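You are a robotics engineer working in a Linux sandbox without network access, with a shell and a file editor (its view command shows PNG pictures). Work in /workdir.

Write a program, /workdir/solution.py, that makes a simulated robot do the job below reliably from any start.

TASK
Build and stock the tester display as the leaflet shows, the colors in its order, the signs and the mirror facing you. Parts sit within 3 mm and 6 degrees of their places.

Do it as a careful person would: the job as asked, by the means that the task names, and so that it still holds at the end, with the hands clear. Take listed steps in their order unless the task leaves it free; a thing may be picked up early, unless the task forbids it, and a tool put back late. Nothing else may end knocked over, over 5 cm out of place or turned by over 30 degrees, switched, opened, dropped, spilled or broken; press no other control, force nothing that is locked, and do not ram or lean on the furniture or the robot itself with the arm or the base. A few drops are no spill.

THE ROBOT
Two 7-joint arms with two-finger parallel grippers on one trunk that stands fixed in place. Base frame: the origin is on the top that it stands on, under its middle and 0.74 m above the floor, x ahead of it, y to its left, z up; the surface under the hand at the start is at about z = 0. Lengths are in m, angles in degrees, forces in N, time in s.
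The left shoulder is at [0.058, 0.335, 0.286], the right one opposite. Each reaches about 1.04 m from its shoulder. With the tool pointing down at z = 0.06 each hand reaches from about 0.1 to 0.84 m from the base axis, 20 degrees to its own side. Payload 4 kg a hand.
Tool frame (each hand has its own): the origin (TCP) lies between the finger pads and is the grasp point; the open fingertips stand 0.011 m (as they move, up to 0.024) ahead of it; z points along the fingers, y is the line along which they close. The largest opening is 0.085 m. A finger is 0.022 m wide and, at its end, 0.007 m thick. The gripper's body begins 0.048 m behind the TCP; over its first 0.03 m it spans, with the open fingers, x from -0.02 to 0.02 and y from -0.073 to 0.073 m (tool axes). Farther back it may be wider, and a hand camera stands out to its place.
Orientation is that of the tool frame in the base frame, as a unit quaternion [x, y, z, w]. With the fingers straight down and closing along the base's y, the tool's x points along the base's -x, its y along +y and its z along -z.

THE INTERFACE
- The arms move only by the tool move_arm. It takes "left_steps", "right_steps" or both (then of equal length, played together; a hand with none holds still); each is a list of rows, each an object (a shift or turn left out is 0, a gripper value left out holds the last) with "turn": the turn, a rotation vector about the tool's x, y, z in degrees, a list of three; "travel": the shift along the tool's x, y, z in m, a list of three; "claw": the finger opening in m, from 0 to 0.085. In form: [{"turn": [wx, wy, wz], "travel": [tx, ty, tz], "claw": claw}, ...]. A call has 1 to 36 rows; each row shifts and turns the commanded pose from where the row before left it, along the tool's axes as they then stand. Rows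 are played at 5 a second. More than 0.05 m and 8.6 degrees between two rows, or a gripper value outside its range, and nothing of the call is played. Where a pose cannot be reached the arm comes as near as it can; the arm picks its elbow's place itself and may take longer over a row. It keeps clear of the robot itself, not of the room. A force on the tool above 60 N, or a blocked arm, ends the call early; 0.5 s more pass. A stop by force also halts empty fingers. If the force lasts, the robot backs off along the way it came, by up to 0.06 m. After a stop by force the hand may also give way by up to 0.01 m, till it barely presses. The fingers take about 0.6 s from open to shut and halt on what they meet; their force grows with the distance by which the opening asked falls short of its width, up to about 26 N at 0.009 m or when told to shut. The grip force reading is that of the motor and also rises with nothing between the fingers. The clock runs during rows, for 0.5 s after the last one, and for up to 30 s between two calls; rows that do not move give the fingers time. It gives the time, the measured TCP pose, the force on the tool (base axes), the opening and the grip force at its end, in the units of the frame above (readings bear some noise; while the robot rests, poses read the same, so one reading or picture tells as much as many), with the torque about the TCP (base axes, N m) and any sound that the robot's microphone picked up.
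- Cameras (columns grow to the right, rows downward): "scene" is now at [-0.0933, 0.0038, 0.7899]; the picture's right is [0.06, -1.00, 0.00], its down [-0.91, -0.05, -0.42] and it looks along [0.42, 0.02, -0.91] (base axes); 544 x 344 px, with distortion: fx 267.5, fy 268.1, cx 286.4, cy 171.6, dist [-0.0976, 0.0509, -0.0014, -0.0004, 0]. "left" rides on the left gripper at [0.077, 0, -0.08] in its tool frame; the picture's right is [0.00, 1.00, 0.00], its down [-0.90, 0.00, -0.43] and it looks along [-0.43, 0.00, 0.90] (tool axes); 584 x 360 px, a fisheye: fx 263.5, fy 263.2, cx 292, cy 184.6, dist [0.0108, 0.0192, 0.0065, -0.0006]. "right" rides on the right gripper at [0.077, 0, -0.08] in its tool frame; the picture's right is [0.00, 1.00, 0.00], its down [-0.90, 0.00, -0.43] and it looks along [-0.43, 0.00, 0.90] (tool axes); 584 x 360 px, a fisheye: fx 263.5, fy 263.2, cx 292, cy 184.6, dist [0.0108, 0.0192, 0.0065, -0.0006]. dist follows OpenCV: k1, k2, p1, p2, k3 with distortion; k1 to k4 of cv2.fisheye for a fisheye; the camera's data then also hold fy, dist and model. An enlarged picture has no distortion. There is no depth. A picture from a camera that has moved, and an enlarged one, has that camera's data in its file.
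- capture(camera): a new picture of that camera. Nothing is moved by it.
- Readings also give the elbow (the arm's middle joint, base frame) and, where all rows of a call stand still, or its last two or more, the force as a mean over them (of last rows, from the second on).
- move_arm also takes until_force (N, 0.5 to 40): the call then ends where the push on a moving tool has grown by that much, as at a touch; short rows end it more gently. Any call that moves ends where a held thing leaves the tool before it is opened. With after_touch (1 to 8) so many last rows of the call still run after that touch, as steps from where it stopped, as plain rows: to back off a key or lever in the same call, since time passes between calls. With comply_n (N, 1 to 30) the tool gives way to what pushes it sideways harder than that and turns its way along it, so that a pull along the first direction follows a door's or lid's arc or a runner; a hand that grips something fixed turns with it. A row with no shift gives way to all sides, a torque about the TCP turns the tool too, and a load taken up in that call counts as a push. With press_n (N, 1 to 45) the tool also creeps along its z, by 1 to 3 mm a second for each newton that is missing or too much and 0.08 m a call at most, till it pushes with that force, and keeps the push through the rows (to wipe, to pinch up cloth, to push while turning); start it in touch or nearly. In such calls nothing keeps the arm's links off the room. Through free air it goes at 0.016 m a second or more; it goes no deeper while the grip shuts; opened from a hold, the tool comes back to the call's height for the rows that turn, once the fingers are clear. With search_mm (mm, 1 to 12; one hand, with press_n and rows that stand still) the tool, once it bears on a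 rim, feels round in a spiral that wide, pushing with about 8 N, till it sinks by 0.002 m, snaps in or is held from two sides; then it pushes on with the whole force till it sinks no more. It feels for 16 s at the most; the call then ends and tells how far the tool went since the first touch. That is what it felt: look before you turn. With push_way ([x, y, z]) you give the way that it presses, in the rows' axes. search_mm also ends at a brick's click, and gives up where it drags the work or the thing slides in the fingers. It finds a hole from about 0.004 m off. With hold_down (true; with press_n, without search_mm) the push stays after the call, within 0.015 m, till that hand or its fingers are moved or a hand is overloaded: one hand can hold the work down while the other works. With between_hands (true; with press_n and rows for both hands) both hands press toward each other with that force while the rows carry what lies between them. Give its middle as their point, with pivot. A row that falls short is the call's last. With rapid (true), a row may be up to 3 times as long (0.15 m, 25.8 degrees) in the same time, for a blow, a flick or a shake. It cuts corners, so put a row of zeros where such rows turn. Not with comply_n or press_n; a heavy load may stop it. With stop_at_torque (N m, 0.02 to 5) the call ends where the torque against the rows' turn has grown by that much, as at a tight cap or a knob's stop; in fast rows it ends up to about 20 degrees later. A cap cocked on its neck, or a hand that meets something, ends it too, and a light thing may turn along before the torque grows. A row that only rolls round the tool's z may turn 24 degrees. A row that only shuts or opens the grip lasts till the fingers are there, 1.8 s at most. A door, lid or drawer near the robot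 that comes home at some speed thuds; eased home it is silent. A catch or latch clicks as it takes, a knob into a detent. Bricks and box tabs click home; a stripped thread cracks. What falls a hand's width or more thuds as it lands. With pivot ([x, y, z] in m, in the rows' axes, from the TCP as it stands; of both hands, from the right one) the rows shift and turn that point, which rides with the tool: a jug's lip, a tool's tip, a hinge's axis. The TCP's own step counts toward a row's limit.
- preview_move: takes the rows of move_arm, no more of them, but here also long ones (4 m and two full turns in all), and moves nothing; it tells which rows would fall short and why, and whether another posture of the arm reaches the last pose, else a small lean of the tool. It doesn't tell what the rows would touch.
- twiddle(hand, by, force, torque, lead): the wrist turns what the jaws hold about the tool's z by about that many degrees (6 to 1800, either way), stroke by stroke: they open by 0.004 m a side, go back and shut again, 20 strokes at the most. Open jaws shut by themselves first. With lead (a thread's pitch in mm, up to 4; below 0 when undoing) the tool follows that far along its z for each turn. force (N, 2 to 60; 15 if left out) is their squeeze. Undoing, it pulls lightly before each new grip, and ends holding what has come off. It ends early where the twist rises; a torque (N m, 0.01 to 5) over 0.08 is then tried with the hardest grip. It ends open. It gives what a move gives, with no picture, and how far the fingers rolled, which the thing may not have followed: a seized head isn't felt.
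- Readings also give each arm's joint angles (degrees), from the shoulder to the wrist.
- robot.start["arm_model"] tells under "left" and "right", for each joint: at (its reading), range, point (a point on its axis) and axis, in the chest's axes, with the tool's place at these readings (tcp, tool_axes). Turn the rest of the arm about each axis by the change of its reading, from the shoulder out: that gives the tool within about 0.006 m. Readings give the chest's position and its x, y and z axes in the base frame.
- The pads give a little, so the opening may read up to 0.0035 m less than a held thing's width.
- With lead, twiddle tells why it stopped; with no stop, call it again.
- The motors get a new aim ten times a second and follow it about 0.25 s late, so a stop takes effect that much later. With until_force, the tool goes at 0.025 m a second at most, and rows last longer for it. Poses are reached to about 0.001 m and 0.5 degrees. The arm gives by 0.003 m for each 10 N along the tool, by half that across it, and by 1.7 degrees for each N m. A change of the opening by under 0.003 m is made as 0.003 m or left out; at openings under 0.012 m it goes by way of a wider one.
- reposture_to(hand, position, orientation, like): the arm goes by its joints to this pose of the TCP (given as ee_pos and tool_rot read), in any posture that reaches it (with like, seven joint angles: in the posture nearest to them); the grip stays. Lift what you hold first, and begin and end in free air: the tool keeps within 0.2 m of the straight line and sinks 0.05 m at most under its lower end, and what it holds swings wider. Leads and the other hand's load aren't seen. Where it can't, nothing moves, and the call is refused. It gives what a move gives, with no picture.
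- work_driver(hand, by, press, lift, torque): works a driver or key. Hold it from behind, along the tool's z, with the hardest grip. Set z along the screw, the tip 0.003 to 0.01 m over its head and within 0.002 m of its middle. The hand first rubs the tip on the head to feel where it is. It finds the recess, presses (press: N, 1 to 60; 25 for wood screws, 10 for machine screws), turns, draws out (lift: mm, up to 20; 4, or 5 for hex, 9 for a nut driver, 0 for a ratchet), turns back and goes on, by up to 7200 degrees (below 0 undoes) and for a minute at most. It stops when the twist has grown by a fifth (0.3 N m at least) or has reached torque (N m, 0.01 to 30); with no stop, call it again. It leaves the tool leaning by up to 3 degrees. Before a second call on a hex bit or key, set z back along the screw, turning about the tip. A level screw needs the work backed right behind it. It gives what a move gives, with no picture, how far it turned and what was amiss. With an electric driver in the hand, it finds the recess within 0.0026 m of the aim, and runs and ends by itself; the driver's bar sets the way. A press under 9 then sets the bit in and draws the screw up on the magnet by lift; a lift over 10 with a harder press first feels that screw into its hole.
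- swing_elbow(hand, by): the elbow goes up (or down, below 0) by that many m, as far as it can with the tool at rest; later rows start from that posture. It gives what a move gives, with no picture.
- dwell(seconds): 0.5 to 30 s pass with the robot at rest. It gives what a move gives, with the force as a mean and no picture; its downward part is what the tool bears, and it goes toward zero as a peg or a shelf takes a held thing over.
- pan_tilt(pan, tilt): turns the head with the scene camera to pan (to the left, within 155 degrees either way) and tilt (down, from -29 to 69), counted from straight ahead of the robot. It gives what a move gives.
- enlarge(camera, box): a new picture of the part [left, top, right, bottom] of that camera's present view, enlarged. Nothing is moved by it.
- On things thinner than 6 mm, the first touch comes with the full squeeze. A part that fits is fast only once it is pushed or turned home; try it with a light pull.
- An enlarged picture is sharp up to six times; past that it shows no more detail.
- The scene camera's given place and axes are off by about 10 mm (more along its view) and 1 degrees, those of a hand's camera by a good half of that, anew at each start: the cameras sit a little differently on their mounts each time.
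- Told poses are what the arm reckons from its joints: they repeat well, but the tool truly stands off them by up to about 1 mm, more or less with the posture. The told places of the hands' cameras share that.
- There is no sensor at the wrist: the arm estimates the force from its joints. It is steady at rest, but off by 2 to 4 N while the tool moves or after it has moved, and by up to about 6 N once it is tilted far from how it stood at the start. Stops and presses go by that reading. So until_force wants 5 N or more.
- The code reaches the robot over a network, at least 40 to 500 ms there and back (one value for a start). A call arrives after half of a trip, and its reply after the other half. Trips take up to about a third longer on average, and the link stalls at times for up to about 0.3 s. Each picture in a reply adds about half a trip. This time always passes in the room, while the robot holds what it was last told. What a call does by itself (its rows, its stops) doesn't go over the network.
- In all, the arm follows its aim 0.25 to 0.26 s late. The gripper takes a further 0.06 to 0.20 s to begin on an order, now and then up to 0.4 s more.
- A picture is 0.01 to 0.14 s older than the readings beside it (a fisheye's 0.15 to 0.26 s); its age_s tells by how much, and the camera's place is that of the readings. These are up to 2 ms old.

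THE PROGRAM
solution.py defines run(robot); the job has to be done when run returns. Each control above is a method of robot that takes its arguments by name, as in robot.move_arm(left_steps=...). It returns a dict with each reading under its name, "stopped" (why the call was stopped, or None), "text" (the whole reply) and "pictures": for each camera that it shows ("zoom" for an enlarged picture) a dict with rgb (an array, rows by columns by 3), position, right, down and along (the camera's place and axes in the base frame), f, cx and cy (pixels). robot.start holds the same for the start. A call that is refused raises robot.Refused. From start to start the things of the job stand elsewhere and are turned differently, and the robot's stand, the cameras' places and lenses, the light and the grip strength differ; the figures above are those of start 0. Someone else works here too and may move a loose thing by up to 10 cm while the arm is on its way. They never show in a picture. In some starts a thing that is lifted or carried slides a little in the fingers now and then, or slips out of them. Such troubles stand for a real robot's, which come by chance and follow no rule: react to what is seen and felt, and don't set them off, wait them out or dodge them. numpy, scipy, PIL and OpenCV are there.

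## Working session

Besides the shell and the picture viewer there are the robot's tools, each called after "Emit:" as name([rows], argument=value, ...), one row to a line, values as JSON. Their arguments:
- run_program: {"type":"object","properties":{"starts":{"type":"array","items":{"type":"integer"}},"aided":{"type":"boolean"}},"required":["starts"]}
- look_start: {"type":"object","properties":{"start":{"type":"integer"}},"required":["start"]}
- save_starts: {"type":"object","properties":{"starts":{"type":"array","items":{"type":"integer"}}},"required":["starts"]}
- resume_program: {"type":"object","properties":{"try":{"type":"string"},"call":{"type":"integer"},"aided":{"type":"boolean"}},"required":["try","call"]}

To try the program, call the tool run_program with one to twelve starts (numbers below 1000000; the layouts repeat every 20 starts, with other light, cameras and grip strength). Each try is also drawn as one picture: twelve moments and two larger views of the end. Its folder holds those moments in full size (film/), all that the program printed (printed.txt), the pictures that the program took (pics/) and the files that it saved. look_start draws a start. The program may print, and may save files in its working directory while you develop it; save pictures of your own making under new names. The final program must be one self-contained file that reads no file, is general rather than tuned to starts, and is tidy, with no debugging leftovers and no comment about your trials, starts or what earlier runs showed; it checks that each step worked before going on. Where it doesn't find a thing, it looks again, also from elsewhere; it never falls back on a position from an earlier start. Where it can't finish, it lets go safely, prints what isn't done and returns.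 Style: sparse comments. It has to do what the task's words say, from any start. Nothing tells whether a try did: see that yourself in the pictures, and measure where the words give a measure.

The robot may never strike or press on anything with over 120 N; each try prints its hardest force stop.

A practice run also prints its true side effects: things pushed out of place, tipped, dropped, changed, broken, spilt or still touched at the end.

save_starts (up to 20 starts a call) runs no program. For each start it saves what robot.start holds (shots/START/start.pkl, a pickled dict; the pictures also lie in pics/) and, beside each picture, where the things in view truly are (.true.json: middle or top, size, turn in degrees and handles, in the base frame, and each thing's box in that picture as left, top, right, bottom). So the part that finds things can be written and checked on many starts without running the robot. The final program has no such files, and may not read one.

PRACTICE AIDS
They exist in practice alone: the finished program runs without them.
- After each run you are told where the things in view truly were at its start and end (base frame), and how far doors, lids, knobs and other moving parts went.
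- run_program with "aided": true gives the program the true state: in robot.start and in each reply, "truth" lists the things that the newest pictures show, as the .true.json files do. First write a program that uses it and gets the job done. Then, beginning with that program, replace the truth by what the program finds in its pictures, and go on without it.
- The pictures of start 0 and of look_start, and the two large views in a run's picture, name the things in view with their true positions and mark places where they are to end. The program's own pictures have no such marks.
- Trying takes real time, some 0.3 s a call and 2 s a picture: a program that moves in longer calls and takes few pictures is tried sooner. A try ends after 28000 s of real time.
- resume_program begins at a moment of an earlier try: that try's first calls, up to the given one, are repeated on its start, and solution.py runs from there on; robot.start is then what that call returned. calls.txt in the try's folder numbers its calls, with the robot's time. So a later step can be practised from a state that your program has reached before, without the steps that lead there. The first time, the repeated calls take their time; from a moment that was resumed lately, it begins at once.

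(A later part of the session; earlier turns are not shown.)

```bash
cd /workdir && head -c 28000 src/d_job.py
```

```text
# ---------------------------------------------------------------- the job

CRUISE = 0.27
APPROACH = 75 * MM
HOVER = 16 * MM
TOUCH, BUMP, PUSH = 6.0, 9.0, 12.0   # N
FEELS = np.array([(0, 0), (0, 0), (0, 0), (1, 0), (-1, 0), (0, 1), (0, -1), (0, 0)]) * 0.6 * MM


def viewpoint(hand, target, distance, yaw, tip):
    """A hand's pose from which target lies ahead of the fingers in its picture."""
    pose = turn(Z, yaw) @ turn(Y, tip + 180)
    sight = pose[:3, :3] @ np.array([-np.sin(14 * DEG), 0, np.cos(14 * DEG)])
    return frame(target - distance * sight - carry(pose, hand.mount[:3, 3])) @ pose


def raised(pose, height):
    return shift(z=max(0.0, height - pose[2, 3])) @ pose


class Job:
    def __init__(self, robot):
        self.link = Link(robot)
        self.scene = Camera(self.link, 'scene')
        self.hands = {name: Hand(self.link, name) for name in ('left', 'right')}
        self.parts = kit()
        self.plinth = Plinth('plinth', 0, 0, 0)

    def things(self, *without):
        """All that has a known place, as shapes with their poses."""
        return [(part.shape, part.pose) for part in (self.plinth, *self.parts)
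                if part.pose is not None and part not in without]

    # ---- getting about

    def room(self, tool, opening, things, load=None):
        """The least gap between a hand, with its load, and the things."""
        fingers = gripper(round(opening / MM))
        gap = carry(tool, np.vstack([fingers.hull, WRIST.hull]))[:, 2].min()
        for skin, pose in [(shape.skin, pose) for shape, pose in things] + [(BODY, np.eye(4))]:
            points = carry(inv(tool) @ pose, skin)
            points = points[np.hypot(points[:, 0], points[:, 1]) < 0.2]
            gap = min(gap, fingers.gap_to(points), WRIST.gap_to(points))
            if load:
                gap = min(gap, load[0].gap_to(carry(inv(load[1]), points)))
        return gap

    def way(self, hand, start, goal, part=None, hold=None):
        """Up, across and down, as low as the things allow."""
        things, load, height = self.things(part), None, CRUISE
        opening = part.width if part else 0.085
        if part:
            load = part.shape, hold
            height = 0.05 + max(pose[2, 3] - carry(pose @ hold, part.shape.hull)[:, 2].min()
                                for pose in (start, goal))
        while True:
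            across = hand.across(raised(start, height), raised(goal, height))
            if height > 0.4 or all((pose[2, 3] >= CRUISE or hand.posture(pose)[3] < JOINT_LIMITS[3] - 2)
                                   and self.room(pose, opening, things, load) > 14 * MM
                                   for pose in trace(across, 0.02, 10)):
                return [*across, goal]
            height += 0.015

    def travel(self, hand, goal, claw=None):
        path = self.way(hand, hand.pose, goal, hand.held, hand.hold)
        direct = hand.reaches(*path)
        if not direct or (hand.awry and not hand.held):
            note('  reposture', hand.name, hand.reading('joint angles'), show(goal))
            height = path[0][2, 3] + 0.04
            hand.move(raised(hand.pose, height))
            if not hand.reposture(raised(goal, height)) and not direct:
                hand.reposture(raised(self.rest_pose(hand), height))
            path = self.way(hand, hand.pose, goal, hand.held, hand.hold)
        hand.go(*path, claw=claw)

    def rest_pose(self, hand):
        return shift(0.36, 0.45 * hand.side, 0.32) @ turn(Z, 60 * hand.side) @ turn(Y, 180)

    def park(self, hand):
        if np.linalg.norm(hand.pose[:3, 3] - self.rest_pose(hand)[:3, 3]) > 0.02:
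            self.travel(hand, self.rest_pose(hand))

    def clear_for(self, hand):
        for other in self.hands.values():
            if other is not hand:
                self.park(other)

    # ---- first looks

    def sight_slots(self, camera, near, span):
        """A picture of the plinth, its pose as that picture shows it, and the share of edges met."""
        picture = camera.look(carry(near, Plinth.shape.hull), span)
        pose, _ = sweep(picture, Plinth.slots, spun(near, range(-6, 7)), patch(span, 2 * MM), 2 * MM)
        return picture, *settle(picture, [Plinth.slots], pose, spread(10, 10, 10, 2, 2, 2),
                                reaches=(12, 8, 5, 3, 2))

    def find_plinth(self):
        """The bare plinth as the scene camera sees it, or failing that a hand's camera."""
        for camera in (self.scene, self.scene, *self.hands.values()):
            if camera is not self.scene:
                self.clear_for(camera)
                self.travel(camera, viewpoint(camera, np.array([0.3, 0, 0]), 0.5, 0, 10))
            picture = camera.capture()
            near, _ = sweep(picture, Plinth.shape, spun(shift(0.35), range(-45, 46, 3)),
                            patch(0.35, 6 * MM), 6 * MM,
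                            allowed=on_colour(picture, Plinth.mask, Plinth.marks))
            picture, pose, share = self.sight_slots(camera, near, 0.03)
            note('plinth', camera.name, share, show(near), show(pose))
            if share > 0.7:
                return shift(*near[:2, 3]) @ turn(Z, heading(pose))
        raise Trouble('the plinth was not found')

    def plinth_views(self, hand):
        """Pictures of the plinth from several sides, each with the plinth's pose in the camera."""
        span = 0.07
        for yaw, tip in ((0, 15), (0, -15), (80, -15), (40, 15), (80, 5), (0, 0), (-30, 0)):
            view = viewpoint(hand, self.plinth.pose[:3, 3], 0.37, yaw * hand.side, tip)
            if hand.strain(view) == np.inf:
                continue
            try:
                self.travel(hand, view)
            except Trouble:
                continue
            picture, pose, share = self.sight_slots(hand, self.plinth.pose, span)
            note(hand.name, 'view', yaw, tip, share)
            if share > 0.8:
                self.plinth.pose, span = shift(*pose[:2, 3]) @ turn(Z, heading(pose)), 0.025
                yield picture, inv(picture.pose) @ pose

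    def calibrate(self, hand):
        """Finds how the hand's camera sits on its mount, and with that the plinth's true place."""
        views = list(itertools.islice(self.plinth_views(hand), 4))
        if len(views) < 3:
            raise Trouble(f'the {hand.name} camera could not make out the plinth')
        sigma = np.r_[spread(8, 8, 8, 1, 1, 1), spread(30, 30, 0.3, 0.05, 0.05, 5)]
        hull = Plinth.shape.hull

        def posed(picture, x):
            return inv(picture.told @ nudge(x[:6])) @ self.plinth.pose @ nudge(x[6:])

        def misses(x):
            return np.concatenate([(carry(posed(picture, x), hull) - carry(seen, hull)).ravel() / MM
                                   for picture, seen in views] + [x / sigma])

        first = least_squares(misses, np.zeros(12), x_scale=sigma).x
        terms = [(picture, Plinth.slots,
                  lambda x, p=picture, i=12 + 6 * n: nudge(x[i:i + 6]) @ posed(p, first + x[:12]), ())
                 for n, (picture, _) in enumerate(views)]
        arm_error = np.tile(spread(0.25, 0.25, 0.25, 0.03, 0.03, 0.03), len(views))
        x, share = fit(terms, np.r_[sigma, arm_error], (6, 3, 2))
        x = first + x[:12]
        note(hand.name, share, show(nudge(x[:6])), show(level(self.plinth.pose @ nudge(x[6:]))))
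        if share < 0.8:
            raise Trouble(f'the views of the {hand.name} camera do not agree')
        hand.correction = nudge(x[:6])
        self.plinth.pose = level(self.plinth.pose @ nudge(x[6:]))

    def calibrate_scene(self):
        picture, pose, share = self.sight_slots(self.scene, self.plinth.pose, 0.07)
        if share > 0.7:
            self.scene.correction = inv(picture.told) @ self.plinth.pose @ inv(pose) @ picture.pose
        note('scene', share, show(self.scene.correction))

    def leaflet_views(self):
        for y in (0.22, 0.0, 0.44, -0.22):
            region = corners((0.15, y - 0.25, 0), (0.35, y + 0.25, 0.15))
            yield self.scene.look(carry(self.plinth.pose, region), 0)
        for y in (0.2, 0.35, 0.0, -0.2):
            hand = self.hands['left' if y >= 0 else 'right']
            middle = carry(self.plinth.pose, (0.27, y, 0.1))
            self.clear_for(hand)
            self.travel(hand, viewpoint(hand, middle, 0.42, 0, -25))
            yield hand.look(middle + corners((-0.06, -0.2, -0.1), (0.06, 0.2, 0.1)), 0)

    def read_order(self):
        hues = next(filter(None, map(read_leaflet, self.leaflet_views())), None)
        if hues is None:
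            raise Trouble('the leaflet could not be read')
        rounds = sorted((p for p in self.parts if isinstance(p, Round)),
                        key=lambda p: (-p.seat[0, 3], -p.seat[1, 3]))
        for part, hue in zip(rounds, hues):
            part.paint(hue)
        note('hues', np.round(hues))

    def views(self):
        """Pictures of the table, each with the middle of what it shows."""
        x, y = self.plinth.pose[:2, 3]
        self.clear_for(None)
        for around in ((x, y + 0.28), (x, y - 0.29), (0.1, -0.1)):
            region = np.vstack([corners((-0.18, -0.2, 0), (0.18, 0.2, 0.06)), (0.12, 0, 0.22)])
            yield self.scene.look(carry(shift(*around), region), 0), around
        for around in ((0.12, -0.1), (x, y - 0.29), (0.12, 0.15), (x, y + 0.28)):
            hand = self.hands['left' if around[1] > y else 'right']
            self.clear_for(hand)
            try:
                self.travel(hand, viewpoint(hand, np.r_[around, 0], 0.45, 0, 25 if around[0] < 0.25 else 5))
            except Trouble:
                continue
            yield hand.look(carry(shift(*around), corners((-0.2, -0.2, 0), (0.2, 0.2, 0))), 0), around

    def survey(self, wanted):
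        """Looks over the table till the wanted parts are found."""
        waiting = sorted((p for p in self.parts if not p.fitted), key=lambda p: p.mask is None)
        for picture, around in self.views():
            for part in list(waiting):
                centre, span = around, 0.2
                if part.mask is None:
                    if self.parts[-1].pose is None:
                        continue
                    centre, span = carry(self.parts[-1].pose, (-0.07, 0, 0)), 0.09
                pose, share, score = spot(picture, part, centre, span, self.things(*waiting))
                if share > 0.55:
                    part.pose = pose
                    waiting.remove(part)
                    note('  found', part.name, round(score, 2), round(share, 2), show(pose))
            if not set(wanted) & set(waiting):
                return

    # ---- handling

    def seat_of(self, part):
        """Where the part belongs, going by the things that carry it."""
        carriers = self.carriers(part)
        if len(carriers) == 1:
            return carriers[0].pose @ inv(carriers[0].seat) @ part.seat
        left, right = (carry(side.pose @ inv(side.seat), (part.seat[0, 3], side.seat[1, 3], part.seat[2, 3]))
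                       for side in carriers)
        across = unit(left - right)
        back = unit(np.cross(across, Z))
        return frame((left + right) / 2, np.c_[back, across, np.cross(back, across)])

    def carriers(self, part):
        return [p for p in (self.plinth, *self.parts) if p.name in part.stands_on]

    def choices(self, part, goals):
        """Hands and grips with room and reach both where the part is and at a goal, the best first."""
        def strain(hand, tool):
            if carry(inv(self.plinth.pose), wrist_of(tool))[0] > 0.24:
                return np.inf
            return max(hand.strain(tool), hand.strain(raised(tool, CRUISE)))

        things, queue = self.things(part), []
        poses = [part.pose @ turn(Z, spin) for spin in part.spins]
        for (awkward, grip), hand in itertools.product(part.grips(), self.hands.values()):
            starts = [(strain(hand, pose @ grip), pose) for pose in poses]
            for goal in goals if any(here < np.inf for here, _ in starts) else ():
                cost = awkward + 4 * (hand.name != part.hand) + strain(hand, goal @ grip)
                gap = self.room(goal @ grip, part.width + 8 * MM, things) if cost < np.inf else 0
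                for here, pose in starts if gap > MM else ():
                    twist = abs((heading(pose @ grip) - heading(goal @ grip) + 180) % 360 - 180)
                    total = cost + max(0, 4 - gap / MM) + here + twist / 200
                    if total < np.inf:
                        queue.append((total, len(queue), False, hand, pose, grip, goal))
        heapq.heapify(queue)
        while queue:
            cost, index, checked, hand, pose, grip, goal = heapq.heappop(queue)
            if any(np.linalg.norm(wrist_of(pose @ grip) - point) < 0.04 for point in part.barred):
                continue
            if checked:
                yield hand, pose, grip, goal
                continue
            gap = min(self.room(pose @ grip @ shift(z=-back), part.width + part.room, things)
                      for back in (0, APPROACH))
            if gap > 2 * MM:
                heapq.heappush(queue, (cost + max(0, 7 - gap / MM), index, True, hand, pose, grip, goal))

    def choose(self, part, goals):
        """Brings a hand over the part, for the best grip that the arm can play through."""
        for hand, pose, grip, goal in itertools.islice(self.choices(part, goals), 6):
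            tool, hover = pose @ grip, goal @ shift(z=part.depth + HOVER) @ grip
            near, lifted = tool @ shift(z=-APPROACH), shift(z=part.sunk + 0.02) @ tool
            note('  grip', hand.name, 'yaw', round(heading(tool) % 360 - 180), round(heading(hover) % 360 - 180), 'lean', round(180 - lean(tool)), hand.posture(tool).round(), hand.posture(goal @ grip).round())
            self.clear_for(hand)
            try:
                self.travel(hand, raised(near, CRUISE), claw=min(part.width + part.room, 0.085))
                if hand.awry:
                    hand.reposture(hand.pose)
                if hand.reaches(near, tool, *self.way(hand, lifted, hover, part, inv(grip)), goal @ grip):
                    part.pose = pose
                    return hand, grip, goal
            except Trouble as trouble:
                note('TROUBLE in choose', trouble)
            part.barred.append(wrist_of(tool))
        raise Trouble(f'the {part.name} is out of reach')

    def bare_spot(self, part):
        """The freest place behind the plinth, where a part can be taken anew."""
        self.clear_for(None)
        spots = [self.plinth.pose @ shift(0.16, y) for y in np.arange(-0.12, 0.13, 0.03)]
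        picture = self.scene.look([spot[:3, 3] for spot in spots], 0.06)

        def clutter(spot):
            at = picture.pixels(carry(spot, patch(0.04, 2 * MM)))
            return picture.sample(picture.cue(bright), at).std()
        return min(spots, key=clutter)

    def check_on(self, hand, part, span):
        """Looks at a waiting part again and makes sure that it is still about there."""
        picture = hand.look(carry(part.pose, part.shape.hull), span + 3 * MM)
        others = self.things(part)
        turns = (0,) if isinstance(part, Round) else np.arange(-4, 4.1, 1)
        pose, score = sweep(picture, part.showing[0], spun(part.pose, turns), patch(span, MM), MM, others, crop=True)
        pose, share = settle(picture, part.showing, pose,
                             spread(2, 2, 0.7, *part.wobble), others, reaches=(8, 4, 3, 2))
        note('  look', round(score, 2), round(share, 2), show(pose))
        if share < 0.45:
            raise Trouble(f'the {part.name} is not where it was')
        part.pose = pose

    def pick(self, hand, part, grip):
        self.check_on(hand, part, 15 * MM)
        if hand.pose[2, 3] - part.pose[2, 3] > part.touch[2] + APPROACH + 0.04:
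            hand.go(part.pose @ grip @ shift(z=-APPROACH), until_force=BUMP)
            self.check_on(hand, part, 8 * MM)
        hand.go(part.pose @ grip @ shift(z=-0.03), until_force=BUMP)
        self.check_on(hand, part, 4 * MM)
        hand.go(part.pose @ grip, pace=5 * MM, until_force=BUMP)
        hand.claw(0)
        note('  width', hand.opening / MM, hand.reading('joint angles'))
        if not -3.5 * MM < hand.opening - part.width < 3 * MM:
            hand.claw(part.width + part.room)
            raise Trouble(f'the fingers missed the {part.name}')
        hold = inv(hand.pose) @ part.pose
        hand.held, hand.hold, part.home, part.pose = part, hold, part.pose, None
        hand.go(shift(z=part.sunk + 0.02) @ hand.pose, pace=8 * MM)
        self.gauge(hand)

    def gauge(self, hand):
        """Measures how the part lies in the fingers, where it may have slid."""
        part = hand.held
        for points in (part.shape.hull, *part.details):
            picture = hand.look(carry(hand.pose @ hand.hold, points), 8 * MM)
            tool = hand.tool_at(picture)
            pose, share = in_fingers(picture, part, tool, hand.hold)
            note('  hold', round(share, 2), show(inv(tool) @ pose @ inv(hand.hold)))
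            hand.hold = inv(tool) @ pose

    def sight(self, hand, part):
        """Measures what carries the held part, from over its seat."""
        built = [self.plinth] + [p for p in self.parts if p.fitted]
        carriers, seat = self.carriers(part), self.seat_of(part)
        picture = hand.look(carry(seat, corners((-0.07, -0.11, part.depth), (0.07, 0.11, part.depth))))
        load = [(part.shape, hand.tool_at(picture) @ hand.hold)]
        members = [(shape, p.pose, self.things(p) + load)
                   for p in (carriers if len(carriers) == 1 else built)
                   for shape in (*p.landmarks(picture.pose[:3, 3]), *part.guides)]
        move, share = max((settle_together(picture, members, seat, spread(2, 2, 0.7, 0.2, 0.2, 0.4), reaches)
                           for reaches in ((10, 6, 3, 2), (30, 18, 10, 6, 3, 2))), key=lambda found: found[1])
        note('  sight', round(share, 2), show(inv(seat) @ move @ seat))
        if share > 0.5:
            for p in built:
                p.pose = move @ p.pose

    def line_up(self, hand, goal):
        """Brings the part's feet over the goal as closely as the aim's steps allow."""
        part = hand.held
        steps = np.array(list(itertools.product(*[range(-n, n + 1) for n in (3, 3, 2, 2, 2, 1)])))
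        turns = Rotation.from_rotvec(steps[:, 3:] * AIM_STEP[3:]).as_matrix()
        for attempt in range(6):
            tool = hand.pose
            held = tool @ hand.hold
            feet = (carry(held, part.feet) - tool[:3, 3]) @ turns.transpose(0, 2, 1)
            feet = carry(inv(goal), feet + (tool[:3, 3] + steps[:, :3] * MM)[:, None]) - part.feet
            miss = np.abs(feet[..., :2]).max((1, 2))
            slant = np.linalg.norm(np.cross(turns @ held[:3, 2], goal[:3, 2]), axis=1)
            cost = miss + 0.6 * slant * part.depth + 0.1 * np.abs(feet[..., 2]).max(1)
            cost += 0.02 * MM * np.count_nonzero(steps, axis=1)
            best = cost.argmin()
            note('  line', show(inv(goal) @ held), steps[best], round(miss[best] / MM, 2))
            now = len(steps) // 2
            if best == now or cost[now] < part.play * (0.6 + 0.08 * attempt):
                break
            hand.step(steps[best])

    def ease_in(self, hand, seat):
        """Lowers the part under a force limit; gives its offset from the seat where it stopped."""
        depth = hand.held.depth
        off = offset_of(inv(seat) @ hand.pose @ hand.hold)
        for limit in (TOUCH, PUSH):
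            stopped = hand.move(shift(z=-off[2] - depth / 3 - MM) @ hand.pose, pace=MM, until_force=limit)
            off = offset_of(inv(seat) @ hand.pose @ hand.hold)
            note('  down', bool(stopped), show(nudge(off)), hand.reading('contact_force'))
            if not depth / 5 < off[2] < depth - 1.5 * MM:
                break
        return off

    def let_go(self, hand):
        part = hand.held
        part.pose, hand.held = hand.pose @ hand.hold, None
        hand.claw(part.width + 8 * MM)
        hand.move(hand.pose @ shift(z=-0.05), pace=0.01)

    def set_down(self, hand, place):
        """Stands the held part on a place other than its seat."""
        part = hand.held
        above = place @ shift(z=part.sunk + 8 * MM)
        self.travel(hand, shift(z=HOVER) @ above @ inv(hand.hold))
        self.gauge(hand)
        hand.go(above @ inv(hand.hold), pace=5 * MM, until_force=BUMP)
        self.line_up(hand, above)
        hand.move(shift(z=-part.sunk - 14 * MM) @ hand.pose, pace=MM, until_force=TOUCH)
        note('  set down', show(inv(place) @ hand.pose @ hand.hold))
        self.let_go(hand)

    def insert(self, hand, part):
        def hover():
            return self.seat_of(part) @ shift(*part.aside, part.depth + HOVER) @ inv(hand.hold)

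        self.travel(hand, hover())
        drift = np.zeros(2)
        for attempt, feel in enumerate(FEELS):
            self.gauge(hand)
            self.sight(hand, part)
            seat = self.seat_of(part)
            above = seat @ shift(*(feel - drift), part.depth + 2.5 * MM)
            if not hand.move(above @ inv(hand.hold), pace=5 * MM, until_force=TOUCH):
                self.line_up(hand, above)
                off = self.ease_in(hand, seat)
                if off[2] < part.depth / (5 if attempt < 2 else 2):
                    return self.let_go(hand)
                drift = np.clip(0.6 * (off[:2] - feel + drift), -0.5 * MM, 0.5 * MM)
            hand.move(raised(hand.pose, hover()[2, 3]), hover(), pace=4 * MM)
        raise Trouble(f'the {part.name} would not go in')

    def inspect(self, hand, part):
        """Looks whether a part that was let go sits in its place."""
        seat, others = self.seat_of(part), self.things(part)
        picture = hand.look(carry(seat, part.shape.hull), 6 * MM)
        sigma = spread(1, 1, 1.5, 1, 1, part.wobble[2])
        part.pose, share = max((settle(picture, part.shapes, start, sigma, others, reaches=reaches)
                                for start in (seat, part.pose) for reaches in ((8, 4, 2), (24, 12, 6, 3, 2))),
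                               key=lambda found: found[1])
        off = inv(seat) @ part.pose
        note('  seated', round(share, 2), show(off))
        if share < 0.4 or lean(off) > 5 or np.abs(carry(off, part.middle) - part.middle).max() > 3 * MM:
            raise Trouble(f'the {part.name} does not sit right')
        part.fitted = True

    # ---- the whole job

    def prepare(self):
        for hand in self.hands.values():
            x, y, _ = hand.pose[:3, 3]
            hand.move(frame((min(x, 0.4), y, 0.32), hand.pose[:3, :3]))
        for hand in self.hands.values():
            hand.reposture(self.rest_pose(hand))
        self.clear_for(None)
        self.plinth.pose = self.find_plinth()
        for hand in self.hands.values():
            self.clear_for(hand)
            self.calibrate(hand)
        self.clear_for(None)
        self.calibrate_scene()
        self.read_order()
        self.survey(self.parts)

    def install(self, part):
        if part.stands_free and not any(self.choices(part, [self.seat_of(part)])):
            hand, grip, spot = self.choose(part, spun(self.bare_spot(part), range(0, 360, 30)))
            self.pick(hand, part, grip)
            self.set_down(hand, spot)
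        hand, grip, _ = self.choose(part, [self.seat_of(part)])
        self.pick(hand, part, grip)
        self.insert(hand, part)
        self.inspect(hand, part)

    def free_hands(self):
        """Puts back what is still held."""
        for hand in self.hands.values():
            if hand.held:
                try:
                    self.set_down(hand, hand.held.home)
                except Dropped:
                    hand.held = None
                except Trouble:
                    hand.move(shift(z=-0.1) @ hand.pose, pace=2 * MM, until_force=TOUCH)
                    self.let_go(hand)

    def persist(self, part):
        for attempt in range(4):
            try:
                if attempt or part.pose is None:
                    self.survey([part])
                if part.pose is None:
                    raise Trouble(f'the {part.name} was not found')
                return self.install(part)
            except Dropped as trouble:
                note('DROPPED', trouble)
                for hand in self.hands.values():
                    if hand.held:
                        hand.held = None
                        hand.capture()
                self.scene.capture()
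                self.clear_for(None)
                self.scene.capture()
                self.scene.look(carry(self.plinth.pose, Plinth.shape.hull), 0.08)
            except Trouble as trouble:
                note('TROUBLE', trouble)
                self.free_hands()

    def build(self):
        for part in self.parts:
            if not part.fitted and all(p is self.plinth or p.fitted for p in self.carriers(part)):
                self.persist(part)
        self.clear_for(None)

    def run(self):
        try:
            self.prepare()
            self.build()
        except Trouble as trouble:
            print(f'Stopped: {trouble}.')
        missing = [part.name for part in self.parts if not part.fitted]
        print(f'Not done: {", ".join(missing)}.' if missing else 'The display is complete.')


def run(robot):
    Job(robot).run()
```

```bash
cd /workdir && cat src/z_dev.py tmp/ed.py tmp/dev.py tmp/su.py && cat tmp/g6.py tmp/s5.py && ls tmp runs runs/016 | head -150
```

```text
import pickle as _pickle
np.set_printoptions(precision=2, suppress=True, linewidth=200)
_NOTES = []
def note(*a):
    _NOTES.append(' '.join(map(str, a)))
def show(pose):
    return offset_of(pose) / spread(1, 1, 1, 1, 1, 1)
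class _Spy:
    def __init__(s, robot):
        s._r, s.start, s.Refused, s.log = robot, robot.start, robot.Refused, [('start', {}, robot.start)]
    def __getattr__(s, name):
        def f(**k):
            r = getattr(s._r, name)(**k)
            s.log.append((name, k, r))
            for p in r.get('pictures', {}).values(): p['call'] = len(s.log) - 1
            if r.get('stopped'): note('   [%d] stopped:' % (len(s.log) - 1), r['stopped'][:70])
            if 'leant' in r['text']: note('   [%d] LEANT' % (len(s.log) - 1))
            snd = [l for l in r['text'].split('\n') if 'sound' in l or 'heard' in l or 'microphone' in l]
            if snd: note('   [%d]' % (len(s.log) - 1), snd)
            return r
        return f
_fits = []
_settle = settle_together
def settle_together(p, members, pivot, sigma, reaches):
    got = _settle(p, members, pivot, sigma, reaches)
    marks = []
    for shape, pose, blockers in members:
        seen = inv(p.pose) @ got[0] @ pose
        pts, found, normals, strength = p.find_edges(shape, seen, 3, blockers)
        at = p.image_of(carry(seen, pts))
        marks.append(np.c_[at, ((at - found) * normals).sum(1), strength])
    _fits.append(dict(call=p.data.get('call'), marks=np.vstack(marks), before=members[0][1], after=got[0] @ members[0][1], share=got[1],
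                      correction=inv(p.told) @ p.pose, tool=[b[1] for b in p.blockers]))
    return got
_states = {}
def _state(job):
    cams = [job.scene, *job.hands.values()]
    return dict(parts=[{k: copy.deepcopy(v) for k, v in vars(p).items() if k not in ('shape', 'mask', 'outline')} for p in (job.plinth, *job.parts)],
                cams=[dict(correction=c.correction, balance=c.balance, mounts=getattr(c, 'mounts', [])[-9:],
                           lens={**c.lens, 'rgb': c.lens['rgb'].shape}) for c in cams],
                held=[(job.parts.index(h.held) if h.held else None, h.hold) for h in job.hands.values()])
def _restore(spy, st):
    spy.start = dict(st['now'], **spy.start)
    spy.start['pictures'] = {n: {**c['lens'], 'rgb': np.full(c['lens']['rgb'], 99, np.uint8)} for n, c in zip(('scene', 'left', 'right'), st['cams'])}
    job = Job(spy)
    for p, d in zip((job.plinth, *job.parts), st['parts']):
        vars(p).update(d)
        if 'hue' in d: p.paint(d['hue'])
    for c, d in zip([job.scene, *job.hands.values()], st['cams']):
        c.correction, c.balance, c.mounts = d['correction'], d['balance'], d['mounts']
    for h, (i, hold) in zip(job.hands.values(), st['held']):
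        h.held, h.hold = (None if i is None else job.parts[i]), hold
    return job
def _marked(name):
    inner = getattr(Job, name)
    def outer(job, *a):
        n = len(job.link.robot.log) - 1
        _states[n + _BASE[0]] = dict(_state(job), now={k: v for k, v in job.link.now.items() if k not in ('pictures', 'truth')})
        note('==' if name == 'persist' else '  --', name.replace('persist', 'install'), [x.name for x in a if hasattr(x, 'name')], 'after call', n + _BASE[0], 'log', n, 'wall %d cpu %d sim %d' % (_time.time() - _T0, _time.process_time(), job.link.now['time']))
        return inner(job, *a)
    setattr(Job, name, outer)
import time as _time
_T0, _BASE = _time.time(), [0]
for _n in ('persist', 'insert'): _marked(_n)
_run = run
def run(robot):
    spy = _Spy(robot)
    try:
        if 'RESUME' in globals():
            _BASE[0] = RESUME[1]
            job = _restore(spy, _pickle.load(open('/workdir/runs/%s/states.pkl' % RESUME[0], 'rb'))[RESUME[1]])
            resumed(job) if 'resumed' in globals() else job.build()
        else:
            _run(spy)
    finally:
        print('END wall %d cpu %d' % (_time.time() - _T0, _time.process_time()))
        open('notes.txt', 'w').write('\n'.join(_NOTES) + '\n')
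        _pickle.dump(spy.log, open('log.pkl', 'wb'))
        _pickle.dump(_fits, open('fits.pkl', 'wb'))
        _pickle.dump(_states, open('states.pkl', 'wb'))
def sub(path, old, new, count=1):
    s=open(path).read()
    assert old in s, (path, old)
    open(path,'w').write(s.replace(old,new,count))
def cut(path, a, b, new):
    s=open(path).read()
    i=s.index(a); k=s.index(b,i) if b else len(s)
    open(path,'w').write(s[:i]+new+s[k:])
A,B,C,L,J,D=[f'/workdir/src/{n}.py' for n in ('a_geom','b_parts','c_arm','c_look','d_job','z_dev')]
import sys,pickle,glob,os,numpy as np,cv2
sys.path.insert(0,'/workdir/tmp')
from lib import sheet
np.set_printoptions(precision=2,suppress=True,linewidth=200)
src=''.join(open(f'/workdir/src/{n}.py').read() for n in ('a_geom','b_parts','c_arm','c_look','d_job','z_dev'))
exec(compile(src,'solution','exec'),globals())
class Run:
    def __init__(s,name):
        d=f'/workdir/runs/{name}/'
        s.log,s.fits,s.states=(pickle.load(open(d+f+'.pkl','rb')) for f in ('log','fits','states'))
        s.cams=s.states[max(s.states)]['cams'] if s.states else None
    def now(s,call):
        now={}
        for n,k,r in s.log[:call+1]: now.update(r)
        return now
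    def job(s,call,at=None):
        class R: Refused=RuntimeError; start={}
        st=s.states[max(c for c in s.states if c<=call)]
        job=_restore(R(),st); job.link.now=s.now(call if at is None else at); return job
    def pic(s,call):
        job=s.job(max(call,min(s.states)),call); n,k,r=s.log[call]
        cam={'scene':job.scene,**job.hands}[k['camera']]
        return job,cam,cam.picture(list(r['pictures'].values())[0])
    def fit(s,call): return [f for f in s.fits if f['call']==call][-1]
    def truth(s,call,name,near):
        ts=[t for t in s.log[call][2].get('truth',[]) if name in t['name']]
        return min(ts,key=lambda t:np.linalg.norm(np.array(t['centre'])-near)) if ts else None
    def stage(s,name):
        """calls at which install / insert of a part began"""
        out=[]
        f=[p for p in ('notes.txt','printed.txt') if os.path.exists(s.dir+p)]
def overlay(p,members,scale=2):
    im=np.uint8(np.clip((np.clip(p.rgb,0,255)/255.)**.8*255,0,255)); im=cv2.resize(im,None,fx=scale,fy=scale,interpolation=cv2.INTER_CUBIC)
    for shape,pose,blockers in members:
        seen=inv(p.pose)@pose
        pts,found,normals,strength=p.find_edges(shape,seen,3,blockers)
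        at=p.image_of(carry(seen,pts)); r=((at-found)*normals).sum(1)
        for (u,v),rr,s in zip(at,r,strength):
            cv2.circle(im,(int((scale*u+(scale-1)/2)*8),int((scale*v+(scale-1)/2)*8)),7*scale,(0,255,0) if abs(rr)<1.2 and s>1.5 else (255,0,0) if s>1.5 else (0,160,255),-1,cv2.LINE_AA,3)
    return im
def installs(run):
    """(part name, first call, last call)"""
    d=f'/workdir/runs/{run}/'; f=d+'notes.txt' if os.path.exists(d+'notes.txt') else d+'printed.txt'
    L=[(l.split("'")[1],int(l.split(' log ')[1].split()[0])) for l in open(f) if l.startswith('== install')]
    return [(n,a,b) for (n,a),(_,b) in zip(L,L[1:]+[(0,10**6)])]
import sys,re,glob,os
import numpy as np
for d in sorted(glob.glob('/workdir/runs/%s_start*'%sys.argv[1]),key=lambda s:int(s.split('start')[1])):
    f=d+'/notes.txt' if os.path.exists(d+'/notes.txt') else d+'/printed.txt'
    part='prep'; out=[]
    for l in open(f):
        l=l.rstrip()
        if l.startswith('== install'): part=l.split("'")[1]+'@'+l.split('after call ')[1].split()[0]
        v=re.search(r'\[([-\d. e+]+)\]',l)
        try: v=np.array(v.group(1).split(),float)
        except: v=None
        w=l.split()
        flag=False
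        if not w: continue
        if w[0]=='hold': flag=float(w[1])<0.55 or np.abs(v[:3]).max()>2.2 or np.abs(v[3:]).max()>1.5
        elif w[0]=='sight': flag=float(w[1])<0.7 or np.abs(v[:3]).max()>1.8
        elif w[0]=='look': flag=float(w[2])<0.55
        elif w[0]=='down': flag=v[2]>2.2 or v[2]<-2 or w[1]=='False'
        elif w[0]=='seated': flag=float(w[1])<0.55 or np.abs(v[:3]).max()>2
        elif w[0] in('TROUBLE','DROPPED','reposture','preview') or 'LEANT' in l or 'thud' in l or 'Error' in l or 'Not done' in l: flag=True
        if flag: out.append('   %-18s %s'%(part,l.strip()[:int(sys.argv[2]) if len(sys.argv)>2 else 110]))
    print(os.path.basename(d)); print('\n'.join(out))
__name__='x'; exec(open('/workdir/tmp/g2.py').read())
ims=[]
for slack in ((4,.4,4,.3,4,.3),(.3,.4,4,.3,4,.3),(.1,.4,4,.3,4,.3),(.1,.4,1,.3,2,.3)):
  Header.slack=slack
  for pert in (0,5):
    rows=[];last=None
    for g in G:
        if not g['name'].startswith('header'): continue
        part,p=load(g)
        if g['run']!=last: hold=shift(z=-pert*MM)@g['hold']; last=g['run']
        pose,share=in_fingers(p,part,g['tool'],hold); hold=inv(g['tool'])@pose
        mid=carry(pose,(part.shape.hull.min(0)+part.shape.hull.max(0))/2)
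        rows.append(np.r_[share,g['tool'][:3,:3].T@(mid-g['truth']['centre'])/MM])
        if len(ims)<4: ims.append(overlay(p,[(part.shape,pose,())]))
    rows=np.array(rows); print(slack,pert,len(rows),'mean',rows.mean(0),'std',rows.std(0),'max',np.abs(rows).max(0))
sheet(ims,4,'/workdir/tmp/a.png',450)
__name__='x'; exec(open('/workdir/tmp/s2.py').read())
import re
R={}
for s in S:
    job,hand,part,p=load(s); seat=job.seat_of(part); pl=job.plinth
    if part.stands_on!=('plinth',): continue
    bl=job.things(pl)+[(part.shape,hand.tool_at(p)@hand.hold)]
    tr=shift(*s['plinth'][:2])@part.seat
    stark=Plinth.slots.starkest(carry(inv(pl.pose),p.pose[:3,3]))
    base=None
    for k,sp in enumerate((None,6,3,1.5)):
        shapes=[stark]+([Shape(warm,sp*MM).box(-80,80,-130,130,0,21.6,rounding=1).box(60,78,-91,91,10,48,drawn=False)] if sp else [])
        m,sh=settle_together(p,[(a,pl.pose,bl) for a in shapes],seat,spread(2,2,.7,.2,.2,.3),(10,6,3,2))
        R.setdefault((re.sub(r' \d|left |right ','',s['name']),k),[]).append(np.r_[sh,show(inv(tr)@m@seat)[[0,1,2,5]]])
for n,v in R.items():
    v=np.array(v); print(n,len(v),'mean',v.mean(0),'std',v.std(0),'min',v[:,0].min().round(2))
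runs:
002_start1
003_start0
004_start0
005_start0
006_start0
007_start0
008_start15
008_start2
009_start0
010_start0
011_start0
011_start15
012_start15
013_start0
013_start15
014_start15
015_start1
015_start11
015_start12
015_start13
015_start15
015_start2
015_start3
015_start4
015_start5
015_start6
015_start7
015_start8
016_start20
016_start24
016_start25
016_start29
016_start30
016_start33
016_start34
016_start35
016_start36
016_start37
016_start38
016_start39

tmp:
E.pkl
G.pkl
S.pkl
a.png
all.txt
b.png
b1.py
cams0.pkl
cams0b.pkl
dev.py
dims.py
dims2.py
e1.py
e2.py
e3.py
ed.py
exp1.py
exp2.py
exp3.py
g1.py
g2.py
g3.py
g4.py
g5.py
g6.py
head.py
leaf.png
lg.py
lib.py
m0.png
m18.png
m9.png
mkstate.py
mont.py
o1.txt
ov.py
p1.py
p2.py
p3.py
p4.py
p5.py
plan.py
plan2.py
plan3.py
s1.py
s2.py
s3.py
s4.py
s5.py
sh.py
slips.py
su.py
sw.py
t1.py
t2.py
t3.py
t4.py
t_find.py
t_mirror.py
t_room.py
t_tester.py
tr.pyls: cannot access 'runs/016': No such file or directory
```

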